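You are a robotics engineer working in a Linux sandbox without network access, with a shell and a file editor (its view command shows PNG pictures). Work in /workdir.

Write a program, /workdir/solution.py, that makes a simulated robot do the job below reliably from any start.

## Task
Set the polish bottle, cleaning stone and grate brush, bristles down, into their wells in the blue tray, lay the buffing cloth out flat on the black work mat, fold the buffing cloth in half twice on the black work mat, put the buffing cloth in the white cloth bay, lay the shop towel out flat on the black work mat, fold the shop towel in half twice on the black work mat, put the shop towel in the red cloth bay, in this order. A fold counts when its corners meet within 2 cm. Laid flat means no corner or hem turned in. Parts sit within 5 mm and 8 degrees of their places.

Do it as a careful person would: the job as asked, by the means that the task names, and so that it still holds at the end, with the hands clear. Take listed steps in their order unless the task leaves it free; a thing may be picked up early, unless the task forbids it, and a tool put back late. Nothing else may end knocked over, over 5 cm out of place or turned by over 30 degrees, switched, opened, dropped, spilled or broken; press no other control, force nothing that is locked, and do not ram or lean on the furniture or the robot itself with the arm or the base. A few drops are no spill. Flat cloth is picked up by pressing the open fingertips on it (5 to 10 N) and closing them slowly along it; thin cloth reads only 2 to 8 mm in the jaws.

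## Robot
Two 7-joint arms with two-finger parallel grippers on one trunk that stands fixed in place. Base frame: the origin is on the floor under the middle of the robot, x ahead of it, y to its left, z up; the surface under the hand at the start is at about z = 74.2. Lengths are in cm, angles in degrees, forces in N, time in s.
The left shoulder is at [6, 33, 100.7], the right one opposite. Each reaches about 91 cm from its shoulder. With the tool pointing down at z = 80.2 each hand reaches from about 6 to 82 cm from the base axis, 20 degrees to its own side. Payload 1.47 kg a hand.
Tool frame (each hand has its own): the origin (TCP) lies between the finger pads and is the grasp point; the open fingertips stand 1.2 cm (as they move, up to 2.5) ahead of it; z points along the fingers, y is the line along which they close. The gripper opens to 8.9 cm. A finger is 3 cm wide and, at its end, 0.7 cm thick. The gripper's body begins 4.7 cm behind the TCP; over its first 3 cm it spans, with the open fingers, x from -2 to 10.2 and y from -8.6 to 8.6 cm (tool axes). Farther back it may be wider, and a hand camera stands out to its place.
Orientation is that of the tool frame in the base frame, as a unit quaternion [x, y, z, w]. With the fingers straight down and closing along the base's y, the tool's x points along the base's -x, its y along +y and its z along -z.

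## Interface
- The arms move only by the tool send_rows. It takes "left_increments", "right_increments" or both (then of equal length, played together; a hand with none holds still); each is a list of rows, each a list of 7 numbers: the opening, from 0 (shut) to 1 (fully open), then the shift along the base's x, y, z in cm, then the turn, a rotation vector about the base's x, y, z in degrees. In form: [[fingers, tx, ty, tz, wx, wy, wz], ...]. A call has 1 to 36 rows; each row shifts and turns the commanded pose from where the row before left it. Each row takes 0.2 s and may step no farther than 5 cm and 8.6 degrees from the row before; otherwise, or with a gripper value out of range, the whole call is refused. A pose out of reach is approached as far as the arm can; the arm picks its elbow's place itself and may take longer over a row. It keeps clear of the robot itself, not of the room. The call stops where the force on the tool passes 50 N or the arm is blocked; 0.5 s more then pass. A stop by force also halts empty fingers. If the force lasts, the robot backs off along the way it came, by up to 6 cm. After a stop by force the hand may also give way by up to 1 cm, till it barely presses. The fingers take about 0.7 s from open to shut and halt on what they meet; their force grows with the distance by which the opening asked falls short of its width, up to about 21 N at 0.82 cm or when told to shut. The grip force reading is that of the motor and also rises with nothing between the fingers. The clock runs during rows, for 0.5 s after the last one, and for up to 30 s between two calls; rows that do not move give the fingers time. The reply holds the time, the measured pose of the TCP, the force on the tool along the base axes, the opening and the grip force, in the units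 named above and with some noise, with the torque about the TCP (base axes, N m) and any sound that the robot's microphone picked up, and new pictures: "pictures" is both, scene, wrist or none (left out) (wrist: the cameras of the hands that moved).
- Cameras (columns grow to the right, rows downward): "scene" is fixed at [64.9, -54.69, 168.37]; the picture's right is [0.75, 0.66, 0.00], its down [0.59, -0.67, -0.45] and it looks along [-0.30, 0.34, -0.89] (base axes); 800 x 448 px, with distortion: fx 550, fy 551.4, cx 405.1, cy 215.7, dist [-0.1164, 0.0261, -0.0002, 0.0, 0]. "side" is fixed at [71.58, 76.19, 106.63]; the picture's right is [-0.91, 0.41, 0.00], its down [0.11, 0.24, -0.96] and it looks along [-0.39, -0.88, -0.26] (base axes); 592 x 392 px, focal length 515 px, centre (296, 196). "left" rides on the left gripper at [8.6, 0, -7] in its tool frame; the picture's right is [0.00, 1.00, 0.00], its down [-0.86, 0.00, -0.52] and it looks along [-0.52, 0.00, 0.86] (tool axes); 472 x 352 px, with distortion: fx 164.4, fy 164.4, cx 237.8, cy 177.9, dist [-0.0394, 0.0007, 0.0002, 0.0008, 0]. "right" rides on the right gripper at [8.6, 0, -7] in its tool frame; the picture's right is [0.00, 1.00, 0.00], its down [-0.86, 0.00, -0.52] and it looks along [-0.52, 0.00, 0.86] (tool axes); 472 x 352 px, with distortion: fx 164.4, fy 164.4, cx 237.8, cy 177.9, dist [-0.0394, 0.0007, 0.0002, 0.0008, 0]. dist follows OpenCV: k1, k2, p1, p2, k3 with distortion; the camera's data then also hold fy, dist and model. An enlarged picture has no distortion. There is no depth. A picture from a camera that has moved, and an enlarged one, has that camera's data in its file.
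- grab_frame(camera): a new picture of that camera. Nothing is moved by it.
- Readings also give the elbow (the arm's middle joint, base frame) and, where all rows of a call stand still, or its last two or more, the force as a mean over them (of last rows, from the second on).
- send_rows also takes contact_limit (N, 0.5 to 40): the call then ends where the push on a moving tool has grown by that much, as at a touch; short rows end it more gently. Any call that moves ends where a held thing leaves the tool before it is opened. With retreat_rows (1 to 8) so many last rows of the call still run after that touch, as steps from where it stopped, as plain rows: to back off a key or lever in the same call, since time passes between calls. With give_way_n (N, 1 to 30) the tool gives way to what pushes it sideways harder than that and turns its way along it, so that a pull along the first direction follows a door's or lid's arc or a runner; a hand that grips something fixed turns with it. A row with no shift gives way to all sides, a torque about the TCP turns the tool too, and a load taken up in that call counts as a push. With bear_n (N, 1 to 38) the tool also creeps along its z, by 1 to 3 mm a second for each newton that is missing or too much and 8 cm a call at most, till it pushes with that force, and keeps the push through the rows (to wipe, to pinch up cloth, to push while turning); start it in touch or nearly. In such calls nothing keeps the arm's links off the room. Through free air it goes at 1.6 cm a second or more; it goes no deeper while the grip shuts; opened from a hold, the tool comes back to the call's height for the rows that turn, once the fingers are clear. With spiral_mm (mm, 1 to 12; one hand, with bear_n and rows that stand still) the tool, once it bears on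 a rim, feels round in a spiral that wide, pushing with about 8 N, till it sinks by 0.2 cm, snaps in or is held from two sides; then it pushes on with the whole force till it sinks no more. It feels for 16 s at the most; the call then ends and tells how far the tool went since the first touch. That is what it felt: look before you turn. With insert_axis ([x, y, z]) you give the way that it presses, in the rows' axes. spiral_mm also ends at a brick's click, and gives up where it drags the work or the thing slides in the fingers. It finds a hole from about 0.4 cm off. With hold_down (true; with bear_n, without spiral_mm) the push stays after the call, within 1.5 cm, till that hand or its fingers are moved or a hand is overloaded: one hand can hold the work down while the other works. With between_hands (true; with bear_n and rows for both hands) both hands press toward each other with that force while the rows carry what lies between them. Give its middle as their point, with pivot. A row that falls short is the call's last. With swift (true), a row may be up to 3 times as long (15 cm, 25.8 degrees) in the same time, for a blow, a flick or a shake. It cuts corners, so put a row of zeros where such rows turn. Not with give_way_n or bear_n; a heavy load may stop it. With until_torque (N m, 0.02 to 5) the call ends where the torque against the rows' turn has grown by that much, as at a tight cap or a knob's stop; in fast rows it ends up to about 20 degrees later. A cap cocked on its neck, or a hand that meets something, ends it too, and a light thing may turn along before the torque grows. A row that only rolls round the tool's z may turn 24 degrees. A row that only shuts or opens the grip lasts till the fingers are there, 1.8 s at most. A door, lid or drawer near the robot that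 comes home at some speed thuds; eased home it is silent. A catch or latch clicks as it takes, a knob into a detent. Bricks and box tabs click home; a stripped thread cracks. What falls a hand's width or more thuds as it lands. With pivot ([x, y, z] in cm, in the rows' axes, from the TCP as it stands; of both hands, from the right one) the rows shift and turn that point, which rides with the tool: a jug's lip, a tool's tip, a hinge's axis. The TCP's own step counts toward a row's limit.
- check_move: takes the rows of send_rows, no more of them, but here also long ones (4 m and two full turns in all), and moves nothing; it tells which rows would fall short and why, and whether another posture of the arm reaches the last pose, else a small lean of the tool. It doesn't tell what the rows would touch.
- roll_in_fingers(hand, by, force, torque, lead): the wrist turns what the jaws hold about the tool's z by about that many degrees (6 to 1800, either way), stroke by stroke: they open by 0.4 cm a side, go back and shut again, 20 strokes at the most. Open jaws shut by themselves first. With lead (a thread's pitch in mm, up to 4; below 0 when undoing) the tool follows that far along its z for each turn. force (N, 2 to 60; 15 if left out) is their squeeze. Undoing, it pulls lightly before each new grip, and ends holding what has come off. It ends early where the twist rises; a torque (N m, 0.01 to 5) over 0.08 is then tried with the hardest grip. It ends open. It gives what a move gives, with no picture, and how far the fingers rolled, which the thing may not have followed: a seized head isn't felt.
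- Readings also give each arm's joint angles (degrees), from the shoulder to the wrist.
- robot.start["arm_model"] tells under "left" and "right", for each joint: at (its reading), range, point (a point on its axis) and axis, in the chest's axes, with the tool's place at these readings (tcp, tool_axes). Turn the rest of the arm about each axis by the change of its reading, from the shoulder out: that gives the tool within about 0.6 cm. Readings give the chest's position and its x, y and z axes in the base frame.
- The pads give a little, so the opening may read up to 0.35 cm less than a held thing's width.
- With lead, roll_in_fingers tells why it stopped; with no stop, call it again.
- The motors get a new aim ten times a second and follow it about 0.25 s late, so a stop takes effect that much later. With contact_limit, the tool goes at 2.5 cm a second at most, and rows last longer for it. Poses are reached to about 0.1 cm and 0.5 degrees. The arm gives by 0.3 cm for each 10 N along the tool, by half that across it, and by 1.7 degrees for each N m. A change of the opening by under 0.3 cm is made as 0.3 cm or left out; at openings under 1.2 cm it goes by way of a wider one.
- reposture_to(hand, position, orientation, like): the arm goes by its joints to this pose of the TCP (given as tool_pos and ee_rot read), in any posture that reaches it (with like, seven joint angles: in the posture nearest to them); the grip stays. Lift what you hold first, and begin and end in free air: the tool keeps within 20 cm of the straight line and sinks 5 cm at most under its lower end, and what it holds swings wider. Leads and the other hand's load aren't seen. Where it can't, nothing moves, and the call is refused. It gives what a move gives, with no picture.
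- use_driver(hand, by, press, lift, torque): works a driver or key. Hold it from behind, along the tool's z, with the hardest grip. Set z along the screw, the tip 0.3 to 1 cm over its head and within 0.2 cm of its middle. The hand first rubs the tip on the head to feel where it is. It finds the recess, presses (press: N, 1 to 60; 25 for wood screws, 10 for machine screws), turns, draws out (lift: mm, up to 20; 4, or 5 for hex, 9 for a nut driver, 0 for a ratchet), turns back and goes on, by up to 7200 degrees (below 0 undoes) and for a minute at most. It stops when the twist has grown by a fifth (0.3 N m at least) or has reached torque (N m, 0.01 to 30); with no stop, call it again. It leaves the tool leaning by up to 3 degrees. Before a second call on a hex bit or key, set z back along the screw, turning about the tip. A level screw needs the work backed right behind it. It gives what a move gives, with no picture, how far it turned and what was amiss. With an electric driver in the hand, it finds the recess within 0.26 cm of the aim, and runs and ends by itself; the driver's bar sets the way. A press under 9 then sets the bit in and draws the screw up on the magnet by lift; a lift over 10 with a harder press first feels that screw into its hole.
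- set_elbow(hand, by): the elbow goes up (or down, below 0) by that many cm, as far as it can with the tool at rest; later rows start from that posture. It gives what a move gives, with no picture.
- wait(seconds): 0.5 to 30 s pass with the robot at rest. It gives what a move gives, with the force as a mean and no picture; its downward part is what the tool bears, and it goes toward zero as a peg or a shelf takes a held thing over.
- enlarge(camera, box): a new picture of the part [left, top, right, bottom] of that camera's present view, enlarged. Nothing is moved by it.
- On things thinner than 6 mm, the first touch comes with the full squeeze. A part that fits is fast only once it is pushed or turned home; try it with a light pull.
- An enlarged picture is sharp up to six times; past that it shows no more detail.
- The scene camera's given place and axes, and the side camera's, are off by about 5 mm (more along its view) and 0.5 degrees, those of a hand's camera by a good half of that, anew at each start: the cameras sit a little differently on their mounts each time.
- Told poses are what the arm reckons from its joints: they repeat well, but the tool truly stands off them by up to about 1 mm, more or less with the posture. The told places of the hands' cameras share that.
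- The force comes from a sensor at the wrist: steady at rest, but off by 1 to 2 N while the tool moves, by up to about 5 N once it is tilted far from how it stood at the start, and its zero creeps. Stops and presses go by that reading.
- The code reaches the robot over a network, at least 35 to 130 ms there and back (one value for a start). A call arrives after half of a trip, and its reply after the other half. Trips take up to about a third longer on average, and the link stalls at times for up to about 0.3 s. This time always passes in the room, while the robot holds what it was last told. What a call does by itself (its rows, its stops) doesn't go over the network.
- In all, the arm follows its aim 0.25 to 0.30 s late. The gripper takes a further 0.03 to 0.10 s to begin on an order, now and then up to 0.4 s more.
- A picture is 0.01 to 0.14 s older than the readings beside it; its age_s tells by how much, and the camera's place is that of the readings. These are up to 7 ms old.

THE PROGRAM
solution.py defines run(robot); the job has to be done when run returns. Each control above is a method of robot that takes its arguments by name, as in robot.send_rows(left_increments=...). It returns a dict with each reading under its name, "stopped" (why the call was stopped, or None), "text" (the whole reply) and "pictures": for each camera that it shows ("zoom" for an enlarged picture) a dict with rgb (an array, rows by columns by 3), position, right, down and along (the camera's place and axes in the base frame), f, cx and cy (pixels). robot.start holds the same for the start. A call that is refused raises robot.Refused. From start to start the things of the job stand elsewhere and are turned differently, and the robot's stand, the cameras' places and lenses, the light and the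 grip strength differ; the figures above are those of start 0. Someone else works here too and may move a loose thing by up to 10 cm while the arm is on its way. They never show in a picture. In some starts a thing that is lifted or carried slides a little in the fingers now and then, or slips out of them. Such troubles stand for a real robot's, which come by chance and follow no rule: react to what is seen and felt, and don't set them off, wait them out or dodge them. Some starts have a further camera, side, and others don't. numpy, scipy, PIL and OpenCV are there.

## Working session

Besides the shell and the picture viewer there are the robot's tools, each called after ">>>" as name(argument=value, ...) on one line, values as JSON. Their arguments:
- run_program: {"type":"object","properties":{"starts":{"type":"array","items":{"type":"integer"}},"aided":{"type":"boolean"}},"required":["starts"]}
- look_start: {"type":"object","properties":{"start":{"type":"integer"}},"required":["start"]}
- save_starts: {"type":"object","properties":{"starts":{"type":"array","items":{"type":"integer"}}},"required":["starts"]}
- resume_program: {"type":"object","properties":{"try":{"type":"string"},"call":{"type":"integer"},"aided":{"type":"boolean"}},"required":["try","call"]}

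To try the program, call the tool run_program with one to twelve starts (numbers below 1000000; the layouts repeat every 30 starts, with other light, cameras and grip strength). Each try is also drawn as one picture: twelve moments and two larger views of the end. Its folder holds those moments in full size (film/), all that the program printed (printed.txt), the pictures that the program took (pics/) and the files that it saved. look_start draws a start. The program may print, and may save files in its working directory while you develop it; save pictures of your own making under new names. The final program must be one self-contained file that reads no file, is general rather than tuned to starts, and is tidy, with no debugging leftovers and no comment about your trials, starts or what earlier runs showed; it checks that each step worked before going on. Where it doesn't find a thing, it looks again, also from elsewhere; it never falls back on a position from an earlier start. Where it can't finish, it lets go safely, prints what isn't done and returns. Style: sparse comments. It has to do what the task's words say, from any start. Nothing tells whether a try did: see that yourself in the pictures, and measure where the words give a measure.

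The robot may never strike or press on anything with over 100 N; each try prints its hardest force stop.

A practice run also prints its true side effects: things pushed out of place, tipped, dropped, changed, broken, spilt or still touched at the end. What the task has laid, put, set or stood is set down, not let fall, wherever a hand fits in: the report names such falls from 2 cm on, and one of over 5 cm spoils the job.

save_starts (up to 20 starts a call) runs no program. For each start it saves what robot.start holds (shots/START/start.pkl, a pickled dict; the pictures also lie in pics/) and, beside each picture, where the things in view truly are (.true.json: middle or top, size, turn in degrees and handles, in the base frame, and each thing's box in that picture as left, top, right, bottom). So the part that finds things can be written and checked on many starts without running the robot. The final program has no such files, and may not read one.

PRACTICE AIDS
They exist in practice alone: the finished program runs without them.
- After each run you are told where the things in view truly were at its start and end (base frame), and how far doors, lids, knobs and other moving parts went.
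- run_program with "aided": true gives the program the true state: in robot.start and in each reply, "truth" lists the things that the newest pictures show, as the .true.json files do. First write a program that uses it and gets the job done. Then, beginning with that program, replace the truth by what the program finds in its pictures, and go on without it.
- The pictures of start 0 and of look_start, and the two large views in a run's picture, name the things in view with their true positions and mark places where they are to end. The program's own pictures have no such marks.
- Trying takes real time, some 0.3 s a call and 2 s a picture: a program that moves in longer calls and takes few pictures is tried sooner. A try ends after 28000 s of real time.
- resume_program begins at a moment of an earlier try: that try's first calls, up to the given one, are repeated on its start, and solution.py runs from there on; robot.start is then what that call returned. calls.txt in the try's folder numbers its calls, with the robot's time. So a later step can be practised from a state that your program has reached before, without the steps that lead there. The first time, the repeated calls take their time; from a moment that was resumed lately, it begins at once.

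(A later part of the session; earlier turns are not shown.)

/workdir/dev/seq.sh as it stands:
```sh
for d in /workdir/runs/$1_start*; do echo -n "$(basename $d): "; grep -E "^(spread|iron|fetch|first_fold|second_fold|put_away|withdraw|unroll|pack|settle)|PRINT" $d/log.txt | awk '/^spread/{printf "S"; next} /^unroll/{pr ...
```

>>> run_program(starts=[0,1,2,3,4,7,8,9,10,11,14,15], aided=true)

```text
start 0: the program ran to its end; ended at 922 s after 555 calls; force stops 0; side effects: none; picture: runs/117_start0/film.png
truly, at the start (base frame, cm): polish bottle middle [46.0, -0.5, 80.1], turned 168.0 degrees; cleaning stone middle [33.0, -6.5, 76.3], turned -17.0 degrees; grate brush middle [51.1, -21.3, 76.1], turned -60.0 degrees; buffing cloth middle [29.9, 26.3, 74.5], its own corners [[19.6, 39.8, 74.1], [20.8, 13.5, 74.1], [39.4, 12.4, 74.1], [40.0, 38.9, 74.1]], 64% lying open; black work mat top [40.6, -11.1, 74.2], turned -90.0 degrees; white cloth bay top [31.6, -45.3, 74.3], turned -90.0 degrees; shop towel middle [59.6, 26.7, 74.9], its own corners [[54.1, 40.9, 74.1], [45.8, 15.9, 74.2], [67.5, 12.9, 74.1], [72.2, 38.2, 74.1]], 61% lying open; red cloth bay top [49.6, -45.3, 74.3], turned -90.0 degrees; care kit tray middle [40.6, -42.1, 75.5], turned -90.0 degrees
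truly, at the end (base frame, cm): polish bottle middle [27.9, -32.4, 80.3], turned 164.0 degrees; cleaning stone middle [36.4, -32.5, 76.5], turned -90.0 degrees; grate brush middle [50.1, -32.5, 76.3], turned -90.0 degrees; buffing cloth middle [31.4, -44.9, 75.3], its own corners [[24.6, -51.1, 74.8], [25.2, -48.6, 74.4], [25.4, -53.1, 74.4], [25.1, -51.0, 74.7]], 26% lying open; black work mat top [40.6, -11.1, 74.2], turned -90.0 degrees; white cloth bay top [31.6, -45.3, 74.3], turned -90.0 degrees; shop towel middle [50.8, -46.6, 75.0], its own corners [[57.1, -53.0, 74.5], [57.7, -53.2, 75.0], [56.4, -54.2, 75.7], [56.4, -53.4, 74.8]], 27% lying open; red cloth bay top [49.6, -45.3, 74.3], turned -90.0 degrees; care kit tray middle [40.6, -42.1, 75.5], turned -90.0 degrees; polish carton middle [80.2, 34.1, 80.5], turned -88.0 degrees; gas valve middle [46.2, 76.1, 77.1], turned -90.0 degrees
polish bottle: the part did not sink into its well
polish bottle: the part did not sink into its well
cleaning stone: the part did not sink into its well

start 1: the program ran to its end; ended at 596 s after 339 calls; force stops 0; side effects: none; picture: runs/117_start1/film.png
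truly, at the start (base frame, cm): polish bottle middle [43.7, 3.0, 80.1], turned -26.0 degrees; cleaning stone middle [37.0, -5.3, 76.3], turned 163.0 degrees; grate brush middle [52.6, -4.1, 76.1], turned 173.0 degrees; buffing cloth middle [30.0, 30.7, 74.5], its own corners [[19.8, 44.4, 74.1], [20.4, 18.2, 74.1], [39.2, 16.7, 74.1], [40.4, 42.9, 74.1]], 64% lying open; black work mat top [40.6, -1.1, 74.2], turned -90.0 degrees; white cloth bay top [31.6, -35.3, 74.3], turned -90.0 degrees; shop towel middle [53.9, 38.5, 74.8], its own corners [[45.8, 51.4, 74.1], [42.3, 25.4, 74.1], [64.4, 26.4, 74.1], [64.1, 52.2, 74.1]], 61% lying open; red cloth bay top [49.6, -35.3, 74.3], turned -90.0 degrees; care kit tray middle [40.6, -32.1, 75.5], turned -90.0 degrees; polish carton middle [80.2, 44.1, 80.5], turned -88.0 degrees
truly, at the end (base frame, cm): polish bottle middle [27.8, -22.6, 80.3], turned -26.0 degrees; cleaning stone middle [36.4, -22.6, 76.5], turned 90.0 degrees; grate brush middle [49.9, -22.6, 76.3], turned 90.0 degrees; buffing cloth middle [32.1, -35.6, 75.1], its own corners [[23.6, -40.0, 74.5], [25.1, -40.4, 74.5], [23.2, -38.8, 74.5], [24.0, -40.4, 74.5]], 25% lying open; black work mat top [40.6, -1.1, 74.2], turned -90.0 degrees; white cloth bay top [31.5, -35.3, 74.3], turned -90.0 degrees; shop towel middle [52.1, -34.4, 76.0], its own corners [[55.3, -43.6, 74.5], [51.0, -32.1, 74.5], [50.9, -32.6, 74.6], [54.4, -44.1, 75.5]], 27% lying open; red cloth bay top [49.5, -35.4, 74.3], turned -90.0 degrees; care kit tray middle [40.5, -32.1, 75.5], turned -90.0 degrees; polish carton middle [80.2, 44.1, 80.5], turned -88.0 degrees

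start 2: the program ran to its end; ended at 601 s after 362 calls; force stops 0; side effects: none; picture: runs/117_start2/film.png
truly, at the start (base frame, cm): polish bottle middle [43.4, 13.4, 80.1], turned 151.0 degrees; cleaning stone middle [55.3, 2.2, 76.3], turned -63.0 degrees; grate brush middle [44.3, -4.5, 76.1], turned -144.0 degrees; buffing cloth middle [35.1, 41.8, 74.6], its own corners [[25.0, 55.5, 74.1], [25.4, 29.5, 74.1], [44.5, 28.0, 74.1], [45.3, 54.0, 74.1]], 62% lying open; black work mat top [45.6, 3.9, 74.2], turned -90.0 degrees; white cloth bay top [36.6, -30.3, 74.3], turned -90.0 degrees; shop towel middle [65.0, 41.6, 74.8], its own corners [[55.4, 53.5, 74.1], [55.0, 27.3, 74.2], [76.9, 30.8, 74.1], [73.5, 56.4, 74.1]], 61% lying open; red cloth bay top [54.6, -30.3, 74.3], turned -90.0 degrees; care kit tray middle [45.6, -27.1, 75.5], turned -90.0 degrees
truly, at the end (base frame, cm): polish bottle middle [32.9, -17.5, 80.3], turned 150.0 degrees; cleaning stone middle [41.7, -17.5, 76.5], turned -90.0 degrees; grate brush middle [55.2, -17.5, 76.3], turned -90.0 degrees; buffing cloth middle [37.3, -30.6, 75.0], its own corners [[29.6, -36.4, 74.5], [31.7, -35.7, 74.4], [29.4, -36.2, 74.5], [30.3, -36.5, 74.5]], 25% lying open; black work mat top [45.6, 3.9, 74.2], turned -90.0 degrees; white cloth bay top [36.6, -30.3, 74.3], turned -90.0 degrees; shop towel middle [54.6, -30.8, 75.1], its own corners [[62.5, -36.2, 74.6], [61.5, -36.0, 75.2], [61.4, -37.4, 74.6], [61.5, -36.9, 74.5]], 26% lying open; red cloth bay top [54.6, -30.4, 74.3], turned -90.0 degrees; care kit tray middle [45.6, -27.1, 75.5], turned -90.0 degrees

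start 3: the program ran to its end; ended at 665 s after 377 calls; force stops 0; side effects: none; picture: runs/117_start3/film.png
truly, at the start (base frame, cm): polish bottle middle [64.3, -3.0, 80.1], turned 178.0 degrees; cleaning stone middle [56.7, 7.2, 76.3], turned 52.0 degrees; grate brush middle [49.4, -6.0, 76.1], turned 103.0 degrees; buffing cloth middle [47.0, 32.6, 74.6], its own corners [[36.5, 46.2, 74.1], [38.3, 19.6, 74.1], [56.9, 19.1, 74.1], [56.5, 45.3, 74.1]], 62% lying open; black work mat top [55.6, -1.1, 74.2], turned -90.0 degrees; white cloth bay top [46.6, -35.3, 74.3], turned -90.0 degrees; shop towel middle [73.2, 37.6, 74.8], its own corners [[62.5, 48.4, 74.1], [64.8, 22.3, 74.1], [86.0, 28.1, 74.1], [80.1, 53.2, 74.1]], 61% lying open; red cloth bay top [64.6, -35.3, 74.3], turned -90.0 degrees; care kit tray middle [55.6, -32.1, 75.5], turned -90.0 degrees
truly, at the end (base frame, cm): polish bottle middle [42.8, -22.5, 80.3], turned 178.0 degrees; cleaning stone middle [51.4, -22.6, 76.5], turned 90.0 degrees; grate brush middle [65.1, -22.6, 76.4], turned 89.0 degrees; buffing cloth middle [47.2, -34.1, 74.9], its own corners [[39.4, -38.9, 74.7], [41.2, -39.6, 74.4], [39.1, -39.6, 74.5], [39.8, -40.2, 74.6]], 28% lying open; black work mat top [55.6, -1.1, 74.2], turned -90.0 degrees; white cloth bay top [46.5, -35.3, 74.3], turned -90.0 degrees; shop towel middle [64.7, -35.3, 75.0], its own corners [[72.3, -40.7, 74.5], [71.4, -41.6, 75.0], [71.4, -42.2, 74.5], [71.7, -41.2, 74.8]], 27% lying open; red cloth bay top [64.5, -35.4, 74.3], turned -90.0 degrees; care kit tray middle [55.5, -32.1, 75.5], turned -90.0 degrees

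start 4: the program ran to its end; ended at 751 s after 412 calls; force stops 0; side effects: none; picture: runs/117_start4/film.png
truly, at the start (base frame, cm): polish bottle middle [56.8, -22.2, 80.1], turned -102.0 degrees; cleaning stone middle [62.2, -15.7, 76.3], turned 70.0 degrees; grate brush middle [44.0, -12.4, 76.1], turned -144.0 degrees; buffing cloth middle [40.4, 25.0, 74.6], its own corners [[29.4, 38.0, 74.1], [31.9, 11.9, 74.1], [50.7, 11.8, 74.1], [49.8, 37.8, 74.1]], 62% lying open; black work mat top [50.6, -11.1, 74.2], turned -90.0 degrees; white cloth bay top [41.6, -45.3, 74.3], turned -90.0 degrees; shop towel middle [66.2, 22.2, 74.8], its own corners [[58.3, 35.3, 74.1], [54.2, 9.5, 74.2], [76.5, 10.0, 74.1], [76.7, 35.6, 74.1]], 61% lying open; red cloth bay top [59.6, -45.3, 74.3], turned -90.0 degrees; care kit tray middle [50.6, -42.1, 75.5], turned -90.0 degrees
truly, at the end (base frame, cm): polish bottle middle [37.7, -32.5, 80.3], turned -103.0 degrees; cleaning stone middle [46.3, -32.7, 76.5], turned 90.0 degrees; grate brush middle [59.9, -32.7, 76.3], turned -90.0 degrees; buffing cloth middle [41.0, -44.7, 74.9], its own corners [[33.6, -49.4, 74.9], [33.7, -47.2, 74.4], [32.6, -49.8, 75.7], [34.3, -50.0, 74.9]], 28% lying open; black work mat top [50.6, -11.1, 74.2], turned -90.0 degrees; white cloth bay top [41.4, -45.3, 74.3], turned -90.0 degrees; shop towel middle [60.3, -45.4, 75.1], its own corners [[67.6, -51.2, 74.5], [65.9, -49.4, 75.5], [67.0, -53.4, 74.5], [67.0, -51.6, 74.7]], 27% lying open; red cloth bay top [59.4, -45.4, 74.3], turned -90.0 degrees; care kit tray middle [50.4, -42.2, 75.5], turned -90.0 degrees

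start 7: the program ran to its end; ended at 594 s after 343 calls; force stops 0; side effects: none; picture: runs/117_start7/film.png
truly, at the start (base frame, cm): polish bottle middle [64.0, -5.3, 80.1], turned 24.0 degrees; cleaning stone middle [53.5, -17.0, 76.3], turned -14.0 degrees; grate brush middle [48.7, 1.5, 76.1], turned 29.0 degrees; buffing cloth middle [42.0, 22.6, 74.6], its own corners [[31.5, 36.2, 74.1], [33.3, 9.6, 74.1], [51.9, 9.1, 74.1], [51.5, 35.3, 74.1]], 62% lying open; black work mat top [50.6, -11.1, 74.2], turned -90.0 degrees; white cloth bay top [41.6, -45.3, 74.3], turned -90.0 degrees; shop towel middle [67.4, 27.7, 74.8], its own corners [[61.5, 41.7, 74.1], [54.0, 16.5, 74.2], [75.7, 14.1, 74.1], [79.5, 39.6, 74.1]], 61% lying open; red cloth bay top [59.6, -45.3, 74.3], turned -90.0 degrees; care kit tray middle [50.6, -42.1, 75.5], turned -90.0 degrees
truly, at the end (base frame, cm): polish bottle middle [37.7, -32.4, 80.3], turned 24.0 degrees; cleaning stone middle [46.3, -32.5, 76.5], turned -90.0 degrees; grate brush middle [59.9, -32.6, 76.3], turned 90.0 degrees; buffing cloth middle [42.0, -44.6, 75.0], its own corners [[34.0, -49.7, 74.8], [35.2, -49.6, 74.4], [33.6, -49.6, 74.5], [34.4, -49.8, 74.7]], 26% lying open; black work mat top [50.6, -11.1, 74.2], turned -90.0 degrees; white cloth bay top [41.4, -45.3, 74.3], turned -90.0 degrees; shop towel middle [59.9, -45.4, 75.0], its own corners [[66.2, -52.7, 74.5], [65.7, -51.6, 75.3], [65.5, -52.9, 74.7], [65.7, -52.7, 74.6]], 27% lying open; red cloth bay top [59.4, -45.4, 74.3], turned -90.0 degrees; care kit tray middle [50.4, -42.1, 75.5], turned -90.0 degrees

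start 8: the program ran to its end; ended at 665 s after 374 calls; force stops 0; side effects: none; picture: runs/117_start8/film.png
truly, at the start (base frame, cm): polish bottle middle [54.2, -4.1, 80.1], turned 105.0 degrees; cleaning stone middle [52.4, -17.3, 76.3], turned -41.0 degrees; grate brush middle [35.8, -12.0, 76.1], turned 14.0 degrees; buffing cloth middle [37.0, 22.6, 74.6], its own corners [[26.5, 36.2, 74.1], [28.3, 9.6, 74.1], [46.9, 9.1, 74.1], [46.5, 35.3, 74.1]], 62% lying open; black work mat top [45.6, -11.1, 74.2], turned -90.0 degrees; white cloth bay top [36.6, -45.3, 74.3], turned -90.0 degrees; shop towel middle [62.3, 23.3, 74.9], its own corners [[54.3, 36.2, 74.1], [50.6, 10.3, 74.2], [72.7, 11.2, 74.1], [72.6, 36.9, 74.1]], 61% lying open; red cloth bay top [54.6, -45.3, 74.3], turned -90.0 degrees; care kit tray middle [45.6, -42.1, 75.5], turned -90.0 degrees
truly, at the end (base frame, cm): polish bottle middle [32.3, -32.6, 80.3], turned 105.0 degrees; cleaning stone middle [41.0, -32.6, 76.5], turned -90.0 degrees; grate brush middle [54.7, -32.7, 76.3], turned 90.0 degrees; buffing cloth middle [36.8, -44.4, 75.1], its own corners [[29.0, -50.1, 74.8], [29.8, -45.9, 74.4], [28.7, -49.9, 74.8], [29.9, -50.2, 74.6]], 27% lying open; black work mat top [45.6, -11.1, 74.2], turned -90.0 degrees; white cloth bay top [36.0, -45.3, 74.3], turned -90.0 degrees; shop towel middle [55.0, -45.1, 75.2], its own corners [[60.3, -52.7, 74.5], [60.8, -51.7, 75.2], [62.3, -51.5, 74.5], [60.7, -50.9, 74.8]], 26% lying open; red cloth bay top [54.0, -45.4, 74.3], turned -90.0 degrees; care kit tray middle [45.1, -42.2, 75.5], turned -90.0 degrees; gas valve middle [44.0, 76.1, 77.1], turned -90.0 degrees; gas valve middle [51.2, 76.1,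 77.1], turned -90.0 degrees
grate brush: the part is not in the fingers

start 9: the program ran to its end; ended at 687 s after 397 calls; force stops 0; side effects: none; picture: runs/117_start9/film.png
truly, at the start (base frame, cm): polish bottle middle [46.0, 8.9, 80.1], turned 34.0 degrees; cleaning stone middle [59.8, 9.8, 76.3], turned 100.0 degrees; grate brush middle [42.6, -1.7, 76.1], turned 109.0 degrees; buffing cloth middle [35.0, 39.1, 74.6], its own corners [[24.5, 52.5, 74.1], [26.0, 26.3, 74.1], [44.7, 25.4, 74.1], [44.8, 51.5, 74.1]], 62% lying open; black work mat top [45.6, 3.9, 74.2], turned -90.0 degrees; white cloth bay top [36.6, -30.3, 74.3], turned -90.0 degrees; shop towel middle [61.6, 38.3, 74.8], its own corners [[51.3, 49.6, 74.1], [52.5, 23.3, 74.2], [74.0, 28.2, 74.1], [69.1, 53.6, 74.1]], 60% lying open; red cloth bay top [54.6, -30.3, 74.3], turned -90.0 degrees; care kit tray middle [45.6, -27.1, 75.5], turned -90.0 degrees
truly, at the end (base frame, cm): polish bottle middle [32.7, -17.5, 80.3], turned 34.0 degrees; cleaning stone middle [41.4, -17.5, 76.5], turned 90.0 degrees; grate brush middle [54.9, -17.6, 76.3], turned 90.0 degrees; buffing cloth middle [36.6, -29.7, 75.0], its own corners [[29.9, -35.9, 74.6], [31.0, -36.1, 74.4], [28.6, -35.6, 75.0], [30.6, -35.8, 74.6]], 26% lying open; black work mat top [45.6, 3.9, 74.2], turned -90.0 degrees; white cloth bay top [36.4, -30.3, 74.3], turned -90.0 degrees; shop towel middle [54.3, -29.6, 75.1], its own corners [[61.5, -35.3, 74.6], [59.7, -35.4, 75.0], [62.2, -34.7, 74.5], [60.9, -36.5, 75.3]], 26% lying open; red cloth bay top [54.4, -30.4, 74.3], turned -90.0 degrees; care kit tray middle [45.4, -27.1, 75.5], turned -90.0 degrees
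grate brush: the part is not in the fingers

start 10: the program ran to its end; ended at 633 s after 361 calls; force stops 0; side effects: none; picture: runs/117_start10/film.png
truly, at the start (base frame, cm): polish bottle middle [54.4, -2.2, 80.1], turned -38.0 degrees; cleaning stone middle [45.6, -12.7, 76.3], turned -79.0 degrees; grate brush middle [68.0, 2.0, 76.1], turned 46.0 degrees; buffing cloth middle [39.8, 32.7, 74.6], its own corners [[29.5, 46.2, 74.1], [30.7, 20.0, 74.1], [49.5, 19.0, 74.1], [49.7, 45.1, 74.1]], 63% lying open; black work mat top [50.6, -1.1, 74.2], turned -90.0 degrees; white cloth bay top [41.6, -35.3, 74.3], turned -90.0 degrees; shop towel middle [64.3, 35.2, 74.9], its own corners [[55.5, 47.7, 74.1], [53.2, 21.6, 74.2], [75.3, 23.6, 74.1], [73.8, 49.3, 74.1]], 61% lying open; red cloth bay top [59.6, -35.3, 74.3], turned -90.0 degrees; care kit tray middle [50.6, -32.1, 75.5], turned -90.0 degrees
truly, at the end (base frame, cm): polish bottle middle [37.7, -22.6, 80.3], turned -38.0 degrees; cleaning stone middle [46.6, -22.6, 76.5], turned -90.0 degrees; grate brush middle [60.0, -22.6, 76.3], turned 90.0 degrees; buffing cloth middle [42.4, -34.8, 75.2], its own corners [[34.1, -38.8, 75.0], [36.2, -40.2, 74.4], [34.6, -40.2, 74.5], [34.0, -39.6, 74.7]], 25% lying open; black work mat top [50.6, -1.1, 74.2], turned -90.0 degrees; white cloth bay top [41.5, -35.4, 74.3], turned -90.0 degrees; shop towel middle [59.9, -35.6, 74.9], its own corners [[66.8, -42.5, 74.5], [66.2, -41.7, 75.2], [66.1, -42.5, 74.7], [65.9, -42.9, 74.7]], 27% lying open; red cloth bay top [59.5, -35.4, 74.3], turned -90.0 degrees; care kit tray middle [50.5, -32.2, 75.5], turned -90.0 degrees

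start 11: the program ran to its end; ended at 652 s after 376 calls; force stops 0; side effects: none; picture: runs/117_start11/film.png
truly, at the start (base frame, cm): polish bottle middle [68.6, 0.9, 80.1], turned -104.0 degrees; cleaning stone middle [51.9, 8.5, 76.3], turned 107.0 degrees; grate brush middle [43.6, 2.1, 76.1], turned -6.0 degrees; buffing cloth middle [47.0, 32.6, 74.6], its own corners [[36.5, 46.2, 74.1], [38.3, 19.6, 74.1], [56.9, 19.1, 74.1], [56.5, 45.3, 74.1]], 62% lying open; black work mat top [55.6, -1.1, 74.2], turned -90.0 degrees; white cloth bay top [46.6, -35.3, 74.3], turned -90.0 degrees; shop towel middle [70.9, 32.0, 74.8], its own corners [[63.9, 45.5, 74.1], [58.3, 20.0, 74.2], [80.6, 19.3, 74.1], [82.1, 44.9, 74.1]], 61% lying open; red cloth bay top [64.6, -35.3, 74.3], turned -90.0 degrees; care kit tray middle [55.6, -32.1, 75.5], turned -90.0 degrees
truly, at the end (base frame, cm): polish bottle middle [42.9, -22.5, 80.3], turned -104.0 degrees; cleaning stone middle [51.6, -22.6, 76.5], turned 90.0 degrees; grate brush middle [65.1, -22.5, 76.3], turned -90.0 degrees; buffing cloth middle [47.3, -35.5, 74.9], its own corners [[39.5, -40.4, 74.8], [40.5, -40.9, 74.5], [40.5, -42.7, 74.5], [39.7, -41.1, 74.5]], 29% lying open; black work mat top [55.6, -1.1, 74.2], turned -90.0 degrees; white cloth bay top [46.6, -35.3, 74.3], turned -90.0 degrees; shop towel middle [64.7, -35.4, 75.1], its own corners [[72.8, -39.7, 74.7], [71.7, -40.8, 76.0], [71.6, -40.9, 75.1], [72.1, -41.0, 74.5]], 26% lying open; red cloth bay top [64.6, -35.4, 74.3], turned -90.0 degrees; care kit tray middle [55.6, -32.2, 75.5], turned -90.0 degrees

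start 14: the program ran to its end; ended at 611 s after 350 calls; force stops 0; side effects: none; picture: runs/117_start14/film.png
truly, at the start (base frame, cm): polish bottle middle [48.1, -0.5, 80.1], turned 104.0 degrees; cleaning stone middle [65.7, -17.7, 76.3], turned -140.0 degrees; grate brush middle [50.8, -12.7, 76.1], turned -134.0 degrees; buffing cloth middle [42.0, 27.6, 74.6], its own corners [[31.5, 41.2, 74.1], [33.3, 14.6, 74.1], [51.9, 14.1, 74.1], [51.5, 40.3, 74.1]], 62% lying open; black work mat top [50.6, -6.1, 74.2], turned -90.0 degrees; white cloth bay top [41.6, -40.3, 74.3], turned -90.0 degrees; shop towel middle [67.3, 32.7, 74.9], its own corners [[59.7, 45.9, 74.1], [55.0, 20.2, 74.2], [77.2, 20.3, 74.1], [78.0, 45.9, 74.1]], 61% lying open; red cloth bay top [59.6, -40.3, 74.3], turned -90.0 degrees; care kit tray middle [50.6, -37.1, 75.5], turned -90.0 degrees
truly, at the end (base frame, cm): polish bottle middle [37.8, -27.6, 80.3], turned 104.0 degrees; cleaning stone middle [46.6, -27.7, 76.5], turned -90.0 degrees; grate brush middle [60.0, -27.7, 76.3], turned -90.0 degrees; buffing cloth middle [41.8, -39.8, 75.1], its own corners [[34.4, -46.4, 74.5], [33.7, -40.9, 74.5], [32.8, -41.9, 75.6], [35.2, -47.5, 74.5]], 28% lying open; black work mat top [50.6, -6.1, 74.2], turned -90.0 degrees; white cloth bay top [41.5, -40.3, 74.3], turned -90.0 degrees; shop towel middle [60.4, -39.6, 75.1], its own corners [[66.0, -46.1, 74.5], [67.1, -45.4, 74.6], [65.9, -48.2, 74.5], [66.4, -45.4, 74.6]], 28% lying open; red cloth bay top [59.5, -40.4, 74.3], turned -90.0 degrees; care kit tray middle [50.5, -37.2, 75.5], turned -90.0 degrees

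start 15: the program ran to its end; ended at 604 s after 355 calls; force stops 0; side effects: none; picture: runs/117_start15/film.png
truly, at the start (base frame, cm): polish bottle middle [43.8, -10.1, 80.1], turned 174.0 degrees; cleaning stone middle [41.4, -3.0, 76.3], turned -124.0 degrees; grate brush middle [55.3, -4.0, 76.1], turned -67.0 degrees; buffing cloth middle [35.2, 33.0, 74.6], its own corners [[24.3, 46.2, 74.1], [26.6, 19.9, 74.1], [45.3, 19.6, 74.1], [44.7, 45.7, 74.1]], 63% lying open; black work mat top [45.6, -1.1, 74.2], turned -90.0 degrees; white cloth bay top [36.6, -35.3, 74.3], turned -90.0 degrees; shop towel middle [64.2, 35.2, 74.9], its own corners [[59.2, 49.6, 74.1], [49.9, 25.0, 74.2], [71.7, 21.1, 74.1], [77.2, 46.3, 74.1]], 61% lying open; red cloth bay top [54.6, -35.3, 74.3], turned -90.0 degrees; care kit tray middle [45.6, -32.1, 75.5], turned -90.0 degrees
truly, at the end (base frame, cm): polish bottle middle [32.9, -22.6, 80.3], turned 173.0 degrees; cleaning stone middle [41.4, -22.6, 76.5], turned -90.0 degrees; grate brush middle [55.2, -22.6, 76.4], turned -90.0 degrees; buffing cloth middle [36.7, -34.8, 75.0], its own corners [[29.2, -39.7, 74.7], [29.8, -39.2, 74.4], [28.0, -39.0, 74.5], [29.4, -40.4, 74.5]], 26% lying open; black work mat top [45.6, -1.1, 74.2], turned -90.0 degrees; white cloth bay top [36.6, -35.3, 74.3], turned -90.0 degrees; shop towel middle [54.7, -35.6, 75.0], its own corners [[62.2, -41.2, 74.5], [59.6, -40.6, 76.4], [60.0, -42.1, 74.9], [60.8, -42.5, 75.6]], 27% lying open; red cloth bay top [54.6, -35.3, 74.3], turned -90.0 degrees; care kit tray middle [45.6, -32.1, 75.5], turned -90.0 degrees
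```

```bash
cd /workdir; sh dev/seq.sh 117; echo; python3 dev/tb.py 117 green fold1,right,unbrushed,fold2,closed,bay,square,P; echo; python3 dev/tb.py 117 yellow fold1,right,fold2,closed,bay,square,P
```

```text
117_start0: !!!!! | Si12Ps | fSiSi12Ps
117_start1:  | Si12Ps | ffSi12P
117_start10:  | Si12Ps | ffffSi12Ps
117_start11:  | ffSi12Ps | fffSi12Ps
117_start14:  | Si12Ps | ffffSi12Ps
117_start15:  | Si12Ps | fffSi12Ps
117_start2:  | fSi12Ps | ffffSi12Ps
117_start3:  | ffSi12Ps | fffffSi12Ps
117_start4:  | Si12Ps | ffSSuiSi12Ps
117_start7:  | Si12Ps | fSi12Ps
117_start8: ! | Si12Ps | fSui12Ps
117_start9: ! | Si12Ps | ffffSSui12Ps

 0 1:[-0.7,0.8,0.9][1.3,1.0,1.1] R0.29 unb(-10,0,6|-3,1,1|-13,7)1.5 fol(-10,8,5|-3,3,1|-13,7)1.5 C0.8 C0.83 C0.8 bay(-5,-6,10|-11,-10,14|-4,-10)2.0 squ(-2,6,5|-12,-7,12|-4,-7)1.8
 1 1:[-0.4,0.2,1.3][0.2,0.5,1.1] R0.27 unb(16,-27,4|11,-6,1|7,-7)3.2 fol(15,-10,4|13,-3,0|7,-6)1.8 C0.23 bay(115,-43,0|110,-44,1|-5,-9)12.5
 2 1:[-0.3,0.2,1.2][0.6,0.7,1.1] R0.27 unb(-4,-10,6|-3,-4,4|-2,1)1.2 fol(-10,8,4|-7,10,2|-5,11)1.3 C0.36 bay(-1,-22,7|-13,-17,0|-8,-11)2.3 squ(2,-10,6|-12,-11,0|-7,-10)1.6
 3 1:[-0.3,0.3,1.1][0.5,0.6,1.0] R0.28 unb(-6,-9,6|-4,-5,4|-6,1)1.2 fol(-9,12,1|-8,14,-2|-7,4)1.6 C0.36 bay(-11,-21,5|-17,-17,0|-6,-10)2.4 squ(-9,-9,5|-15,-9,0|-5,-6)1.7
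 4 1:[0.2,0.5,1.3][0.7,0.5,1.2] R0.24 unb(-9,0,8|-7,9,-2|6,-12)2.8 fol(-7,3,6|-8,12,-2|6,-12)3.1 C0.24 bay(17,-28,7|-24,-17,0|-5,-10)4.3 squ(18,-17,10|-22,-6,0|-4,-6)4.3
 7 1:[-0.7,0.7,1.2][0.8,1.0,1.2] R0.3 unb(-3,-15,6|7,-7,0|-9,7)2.3 fol(-4,-3,5|6,-1,0|-10,8)1.9 C0.37 bay(9,-17,7|-3,-11,2|-1,-9)2.0 squ(11,-5,8|-2,-7,2|0,-5)1.4
 8 1:[0.0,0.2,1.3][0.2,0.4,1.1] R0.29 unb(6,-7,7|3,3,1|5,-2)1.2 fol(4,2,6|2,7,0|5,-1)0.9 C0.31 bay(8,-8,5|11,17,0|18,1)2.6 squ(10,5,7|12,20,0|18,4)2.3
 9 1:[-0.8,1.0,1.0][0.5,1.2,1.1] R0.23 unb(-17,-4,6|4,-6,0|-6,10)2.2 fol(-22,8,2|4,-6,0|-6,11)3.0 C0.36 bay(-2,-30,4|3,-2,4|-14,-9)3.0 squ(-1,-18,4|6,7,-1|-12,-6)2.6
10 1:[-0.5,0.5,1.2][0.9,0.8,1.2] R0.29 unb(-11,-9,5|-1,-8,2|-12,4)1.6 fol(-12,-2,5|-3,-4,2|-12,5)1.3 C0.35 bay(6,-19,7|0,-8,3|-4,-10)2.1 squ(8,-6,7|0,-7,2|-4,-9)1.3
11 1:[1.4,0.4,1.4][0.3,-0.4,0.8] R0.22 unb(-14,-1,8|-38,-1,4|-11,13)3.8 fol(-23,31,-2|-45,15,-2|-11,13)4.7 C0.41 bay(-12,-24,20|-12,-29,2|-11,-10)3.3 squ(-11,-11,13|-12,-12,4|-13,-7)2.0
14 1:[0.0,0.1,1.1][0.4,0.4,1.1] R0.26 unb(8,-20,4|-5,5,-1|7,-8)2.9 fol(5,14,0|-6,28,-2|6,-6)3.6 C0.43 bay(7,2,2|-23,-12,0|5,-2)3.3 squ(7,11,1|-21,-1,0|7,4)3.0
15 1:[1.3,0.1,1.4][2.0,-0.1,1.6] R0.29 unb(-11,-11,12|-25,11,2|-6,9)2.8 fol(-14,1,15|-28,12,1|-7,9)3.0 C0.4 bay(2,-36,22|-8,-23,3|-13,-16)4.2 squ(6,-26,19|-9,-22,4|-13,-14)3.3

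 0 1:[-0.2,0.4,1.2][0.6,0.0,1.1] R0.38 fol(-2,-2,13|-1,7,9|-2,-3)1.3 C0.32 bay(-22,-11,-1|22,-13,0|1,-9)4.4 squ(-24,-6,-4|20,-8,-3|-1,-5)4.4
 1 1:[-0.2,0.3,1.2][0.5,-0.1,1.2] R0.39 fol(-6,-3,13|0,4,9|-5,-2)1.5 C0.27 bay(6,-24,-5|-10,-4,-5|7,-12)2.6 squ(4,-15,0|-11,5,0|4,-4)2.5
 2 1:[-0.1,0.4,1.2][0.2,-0.2,1.1] R0.36 fol(-9,-5,13|-3,6,9|-2,-3)1.7 C0.27 bay(-5,-30,-1|0,-7,0|1,-12)3.0 squ(-7,-21,0|-2,2,0|1,-7)2.4
 3 1:[-0.2,0.4,1.2][-0.1,0.0,1.1] R0.36 fol(-4,-5,15|0,0,11|-5,1)1.6 C0.36 bay(10,-28,-1|10,-7,0|15,-14)3.0 squ(7,-18,-3|7,3,-2|12,-4)2.1
 4 1:[0.1,0.2,1.4][0.5,-0.3,1.2] R0.38 fol(-4,-16,17|1,9,12|-1,-5)2.6 squ(8,3,17|-11,3,11|5,-1)2.0 C0.21 bay(-18,-2,-23|-3,9,7|5,-8)3.5 squ(-22,0,-5|5,9,8|7,-7)3.1
 7 1:[-0.2,0.1,1.2][0.6,-0.2,1.0] R0.37 fol(-5,1,12|0,8,10|-7,-2)1.6 C0.37 bay(0,-20,-1|0,-4,0|2,-11)2.0 squ(-1,-11,-4|-1,5,-3|1,-4)1.6
 8 1:[-0.1,0.2,1.2][0.5,-0.2,1.2] R0.36 fol(-2,-5,13|-1,10,6|-1,-6)1.7 C0.31 bay(-36,-14,0|4,-4,0|3,-10)4.1 squ(-42,-7,-3|-1,4,0|1,-9)4.3
 9 1:[-0.2,0.4,1.2][0.5,-0.1,1.2] R0.39 fol(-2,-4,13|5,-1,9|-1,-6)1.4 C0.36 bay(2,-21,-3|-3,3,0|-1,-12)2.5 squ(2,-11,-1|-3,13,4|-1,-7)2.5
10 1:[-0.2,0.4,1.2][0.3,-0.1,1.2] R0.35 fol(-1,-7,15|4,2,11|-1,-5)1.7 C0.33 bay(16,-30,-5|16,-14,-4|10,-8)3.4 squ(14,-21,-6|14,-5,-5|8,1)2.6
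11 1:[-0.1,0.4,1.2][0.4,-0.2,1.1] R0.37 fol(-12,-6,13|-7,5,10|-4,-4)1.9 squ(7,0,15|-6,-6,10|4,-3)1.7 C0.33 bay(11,-20,0|29,-20,0|13,-12)3.5 squ(5,-10,-4|23,-9,-4|7,-2)2.5
14 1:[-0.3,0.4,1.2][0.2,-0.2,1.2] R0.36 fol(0,-7,16|3,6,11|0,-3)1.7 C0.2 bay(-56,0,0|-46,8,11|10,-16)6.8 squ(-56,9,0|-46,17,11|10,-7)6.8
15 1:[-0.3,0.2,1.2][0.3,-0.2,1.2] R0.35 fol(2,-7,15|7,2,10|1,-3)1.7 C0.29 bay(-2,-17,-1|-3,0,0|11,-11)1.8 squ(-5,-5,-3|-6,12,-2|8,-2)2.0
```

```bash
cd /workdir; grep -v "^STATE" runs/117_start0/log.txt | cut -c1-170 | head -90
```

```text
RESULT variant {}
survey ()
   #1 t2.6 send  l [ 42.07  37.94 100.02] F[-0.1, 0.0, -0.1] op 8.9 gf 0.2 ey 40 j7 -174 J[32, -27, -34, 132, -16] r [ 45.96 -20.08 101.99] F[0.4, 0.1, 0.1] op 8.9 gf 0.0
   #2 t4.2 repo {'hand': 'left', 'position': [42.07, 37.94, 100.02], 'orientation': [0.0, 1.0, 0.0, 0.0], 'like': [7.79847916273809, -22.13530318721961, 0.0, 132.4, 0.0, 
   #3 t6.3 repo {'hand': 'right', 'position': [45.96, -20.08, 101.99], 'orientation': [-0.001, 1.0, -0.001, 0.0], 'like': [17.91722996611881, -12.425527370986067, 0.0, 11
   #4 look right
calibrate_right (<[ 39.86 -41.75  76.35] 0> ())
   #5 t9.8 send  r [ 41.82 -30.76  92.04] F[0.3, -0.3, 0.3] op 8.9 gf 0.1 ey -33 j7 -86 J[4, -18, -1, 143, 0] 
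   #6 look right
   #7 t12.7 send  r [ 42.86 -32.28  96.03] F[0.1, -0.3, 0.2] op 8.9 gf 0.1 ey -32 j7 -2 J[-9, -19, 9, 137, 3] 
   #8 look right
   #9 t15.3 send  r [ 41.84 -30.81  91.97] F[0.4, -0.2, 0.4] op 8.9 gf 0.0 ey -29 j7 71 J[-20, -19, 23, 143, 9] 
   #10 look right
 -> fit (<[ 40.54 -42.1   76.35] -0> 0.95)
 -> fit (<[ 40.54 -42.1   76.35] -0> 0.95)
 -> fit (<[ 38.59 -42.07  76.35] 0> 0.40)
 -> fit (<[ 37.38 -42.07  76.35] 0> 0.36)
 -> fit (<[ 39.25 -42.08  76.35] 0> 0.42)
 -> fit (<[ 36.84 -42.07  76.35] 0> 0.35)
 -> fit (<[ 40.02 -39.92  76.35] 0> 0.33)
 -> fit (<[ 41.58 -39.91  76.35] 0> 0.33)
 -> fit (<[ 38.73 -39.9   76.35] 0> 0.30)
 -> calibrate_right True
   #11 t21.1 send  r [ 47.11 -11.04 103.12] F[0.0, -0.1, 0.7] op 8.9 gf 0.1 ey -31 j7 -62 J[6, -3, 21, 109, 1] 
   #12 look right
 -> fit (<[ 40.6  -11.17  74.2 ] -0> 0.95)
candidates (polish bottle ())
 -> fit (<[46.   -0.55 80.15] -0> 0.94)
 -> fit (<[ 45.09 -24.01  80.15] 9> 0.42)
 -> fit (<[ 53.25 -24.09  80.15] 16> 0.45)
 -> fit (<[ 24.36 -29.86  76.1 ] 22> 0.38)
 -> fit (<[ 59.35 -27.18  76.1 ] -118> 0.29)
 -> fit (<[ 55.68 -26.34  76.1 ] 33> 0.39)
 -> candidates ((0.48 <[46.   -0.55 80.15] -0> upright) (0.15 <[ 53.25 -24.09  80.15] 16> upright) (0.14 <[ 45.09 -24.01  80.15] 9> upright) (0.04 <[ 24.36 -29.86  76.1 ]
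candidates (cleaning stone ())
 -> fit (<[32.94 -6.51 76.3 ] 73> 0.88)
 -> fit (<[29.    3.19 76.3 ] -0> 0.41)
 -> fit (<[53.78  3.16 76.3 ] -0> 0.58)
 -> fit (<[33.21 -6.71 75.75] 73> 0.57)
 -> fit (<[28.27  2.86 75.75] -0> 0.46)
 -> fit (<[26.83  1.45 75.75] 90> 0.41)
 -> fit (<[34.52 -5.12 77.75] -48> 0.53)
 -> fit (<[29.53  2.56 77.75] 142> 0.32)
 -> fit (<[33.73 -7.14 77.75] -73> 0.47)
 -> candidates ((0.49 <[32.94 -6.51 76.3 ] 73> upright) (0.16 <[33.21 -6.71 75.75] 73> side) (0.14 <[53.78  3.16 76.3 ] -0> upright) (0.13 <[34.52 -5.12 77.75] -48> end) 
candidates (grate brush ())
 -> fit (<[ 51.05 -21.41  76.1 ] 30> 0.91)
 -> fit (<[ 50.05 -19.62  76.1 ] 28> 0.46)
 -> fit (<[ 53.5  -20.02  76.1 ] 30> 0.40)
 -> fit (<[ 51.19 -21.72  75.65] 28> 0.62)
 -> fit (<[ 49.99 -19.58  75.65] 29> 0.45)
 -> fit (<[ 53.03 -22.55  75.65] -152> 0.54)
 -> fit (<[ 50.9  -22.36  76.1 ] 30> 0.62)
 -> fit (<[ 52.76 -21.6   76.1 ] 30> 0.56)
 -> fit (<[ 49.86 -20.86  76.1 ] 49> 0.44)
 -> fit (<[ 52.26 -12.91  81.25] 38> 0.32)
 -> fit (<[ 46.41 -16.24  81.25] 160> 0.43)
 -> fit (<[ 52.06 -14.88  81.25] 139> 0.32)
 -> candidates ((0.55 <[ 51.05 -21.41  76.1 ] 30> upright) (0.27 <[ 51.19 -21.72  75.65] 28> side) (0.24 <[ 50.9  -22.36  76.1 ] 30> back) (0.15 <[ 52.76 -21.6   76.1 ] 3
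 -> survey ()
stow (polish bottle ())
locate (polish bottle ())
candidates (polish bottle ())
 -> fit (<[46.   -0.55 80.15] -0> 0.94)
 -> fit (<[ 45.09 -24.01  80.15] 9> 0.42)
 -> fit (<[ 53.25 -24.09  80.15] 16> 0.45)
 -> fit (<[ 24.36 -29.86  76.1 ] 22> 0.38)
 -> fit (<[ 59.35 -27.18  76.1 ] -118> 0.29)
 -> fit (<[ 55.68 -26.34  76.1 ] 33> 0.39)
 -> candidates ((0.48 <[46.   -0.55 80.15] -0> upright) (0.15 <[ 53.25 -24.09  80.15] 16> upright) (0.14 <[ 45.09 -24.01  80.15] 9> upright) (0.04 <[ 24.36 -29.86  76.1 ]
approach (polish bottle <[46.   -0.55 80.15] -0> upright)
   #13 t31.3 send  r [46.   -0.65 92.14] F[0.1, 0.1, 0.1] op 8.9 gf 0.1 ey -28 j7 43 J[17, 12, 23, 111, -6] 
   #14 look right
      true [46.0, -0.5, 80.1] yaw 168.0 tilt 0
 -> fit (<[45.96 -0.51 80.15] -16> 0.88)
 -> approach (right <[45.96 -0.51 80.15] -16>)
 -> locate (right <[45.96 -0.51 80.15] -16> upright)
insert (polish bottle <[45.96 -0.51 80.15] -16>)
   #15 t32.4 send  r [46.03 -0.45 88.82] F[0.2, -0.1, 0.8] op 6.05 gf 0.1 ey -27 j7 44 J[18, 15, 23, 114, -7] 
   #16 t35.8 send {'contact_limit': 6} r [45.88 -0.51 81.74] F[0.1, 0.0, 0.7] op 6.02 gf 0.0 ey -26 j7 46 J[19, 21, 21, 117, -11] 
   #17 t38.0 send  r [45.9  -0.52 81.77] F[0.5, -0.2, 0.5] op 3.71 gf 20.8 ey -26 j7 46 J[19, 21, 21, 117, -11] 
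   #18 t39.0 send  r [45.87 -0.53 84.22] F[0.1, 0.4, 0.3] op 3.68 gf 20.1 ey -27 j7 45 J[19, 19, 22, 117, -9] 
   #19 t46.8 send  r [ 27.58 -32.48  86.54] F[-0.1, 0.1, -1.4] op 3.68 gf 20.0 ey -33 j7 1 J[0, -50, 1, 173, 1] 
   #20 t47.6 send  r [ 27.6  -32.47  86.55] F[-0.2, 0.0, -1.4] op 3.68 gf 19.9 ey -33 j7 1 J[0, -50, 1, 173, 1] 
   #21 t49.2 send {'contact_limit': 3} r [ 27.76 -32.55  84.44] F[0.1, -0.2, -0.7] op 3.68 gf 19.9 ey -33 j7 0 J[0, -46, 1, 175, 1] 
   #22 t50.4 send  r [ 27.71 -32.44  84.35] F[0.5, -0.3, -0.6] op 3.68 gf 20.3 ey -33 j7 1 J[1, -45, 1, 175, 1] 
   #23 t51.4 send {'contact_limit': 3} r [ 27.71 -32.44  84.35] F[-0.1, -0.8, 0.9] op 3.68 gf 20.4 ey -33 j7 1 J[1, -45, 1, 175, 1] 2 (right hand): the force on the tool 
   #24 t52.6 send  r [ 27.81 -32.56  84.38] F[-0.1, -0.5, -0.9] op 3.68 gf 20.1 ey -33 j7 1 J[0, -45, 1, 175, 1] 
   #25 t53.6 send {'contact_limit': 3} r [ 27.81 -32.55  84.38] F[-0.4, -0.1, 0.4] op 3.68 gf 20.1 ey -33 j7 1 J[0, -45, 1, 175, 1] 2 (right hand): the force on the tool 
   #26 t54.8 send  r [ 27.59 -32.47  84.35] F[0.6, -0.6, -0.2] op 3.68 gf 19.8 ey -33 j7 0 J[1, -46, 1, 176, 1] 
```

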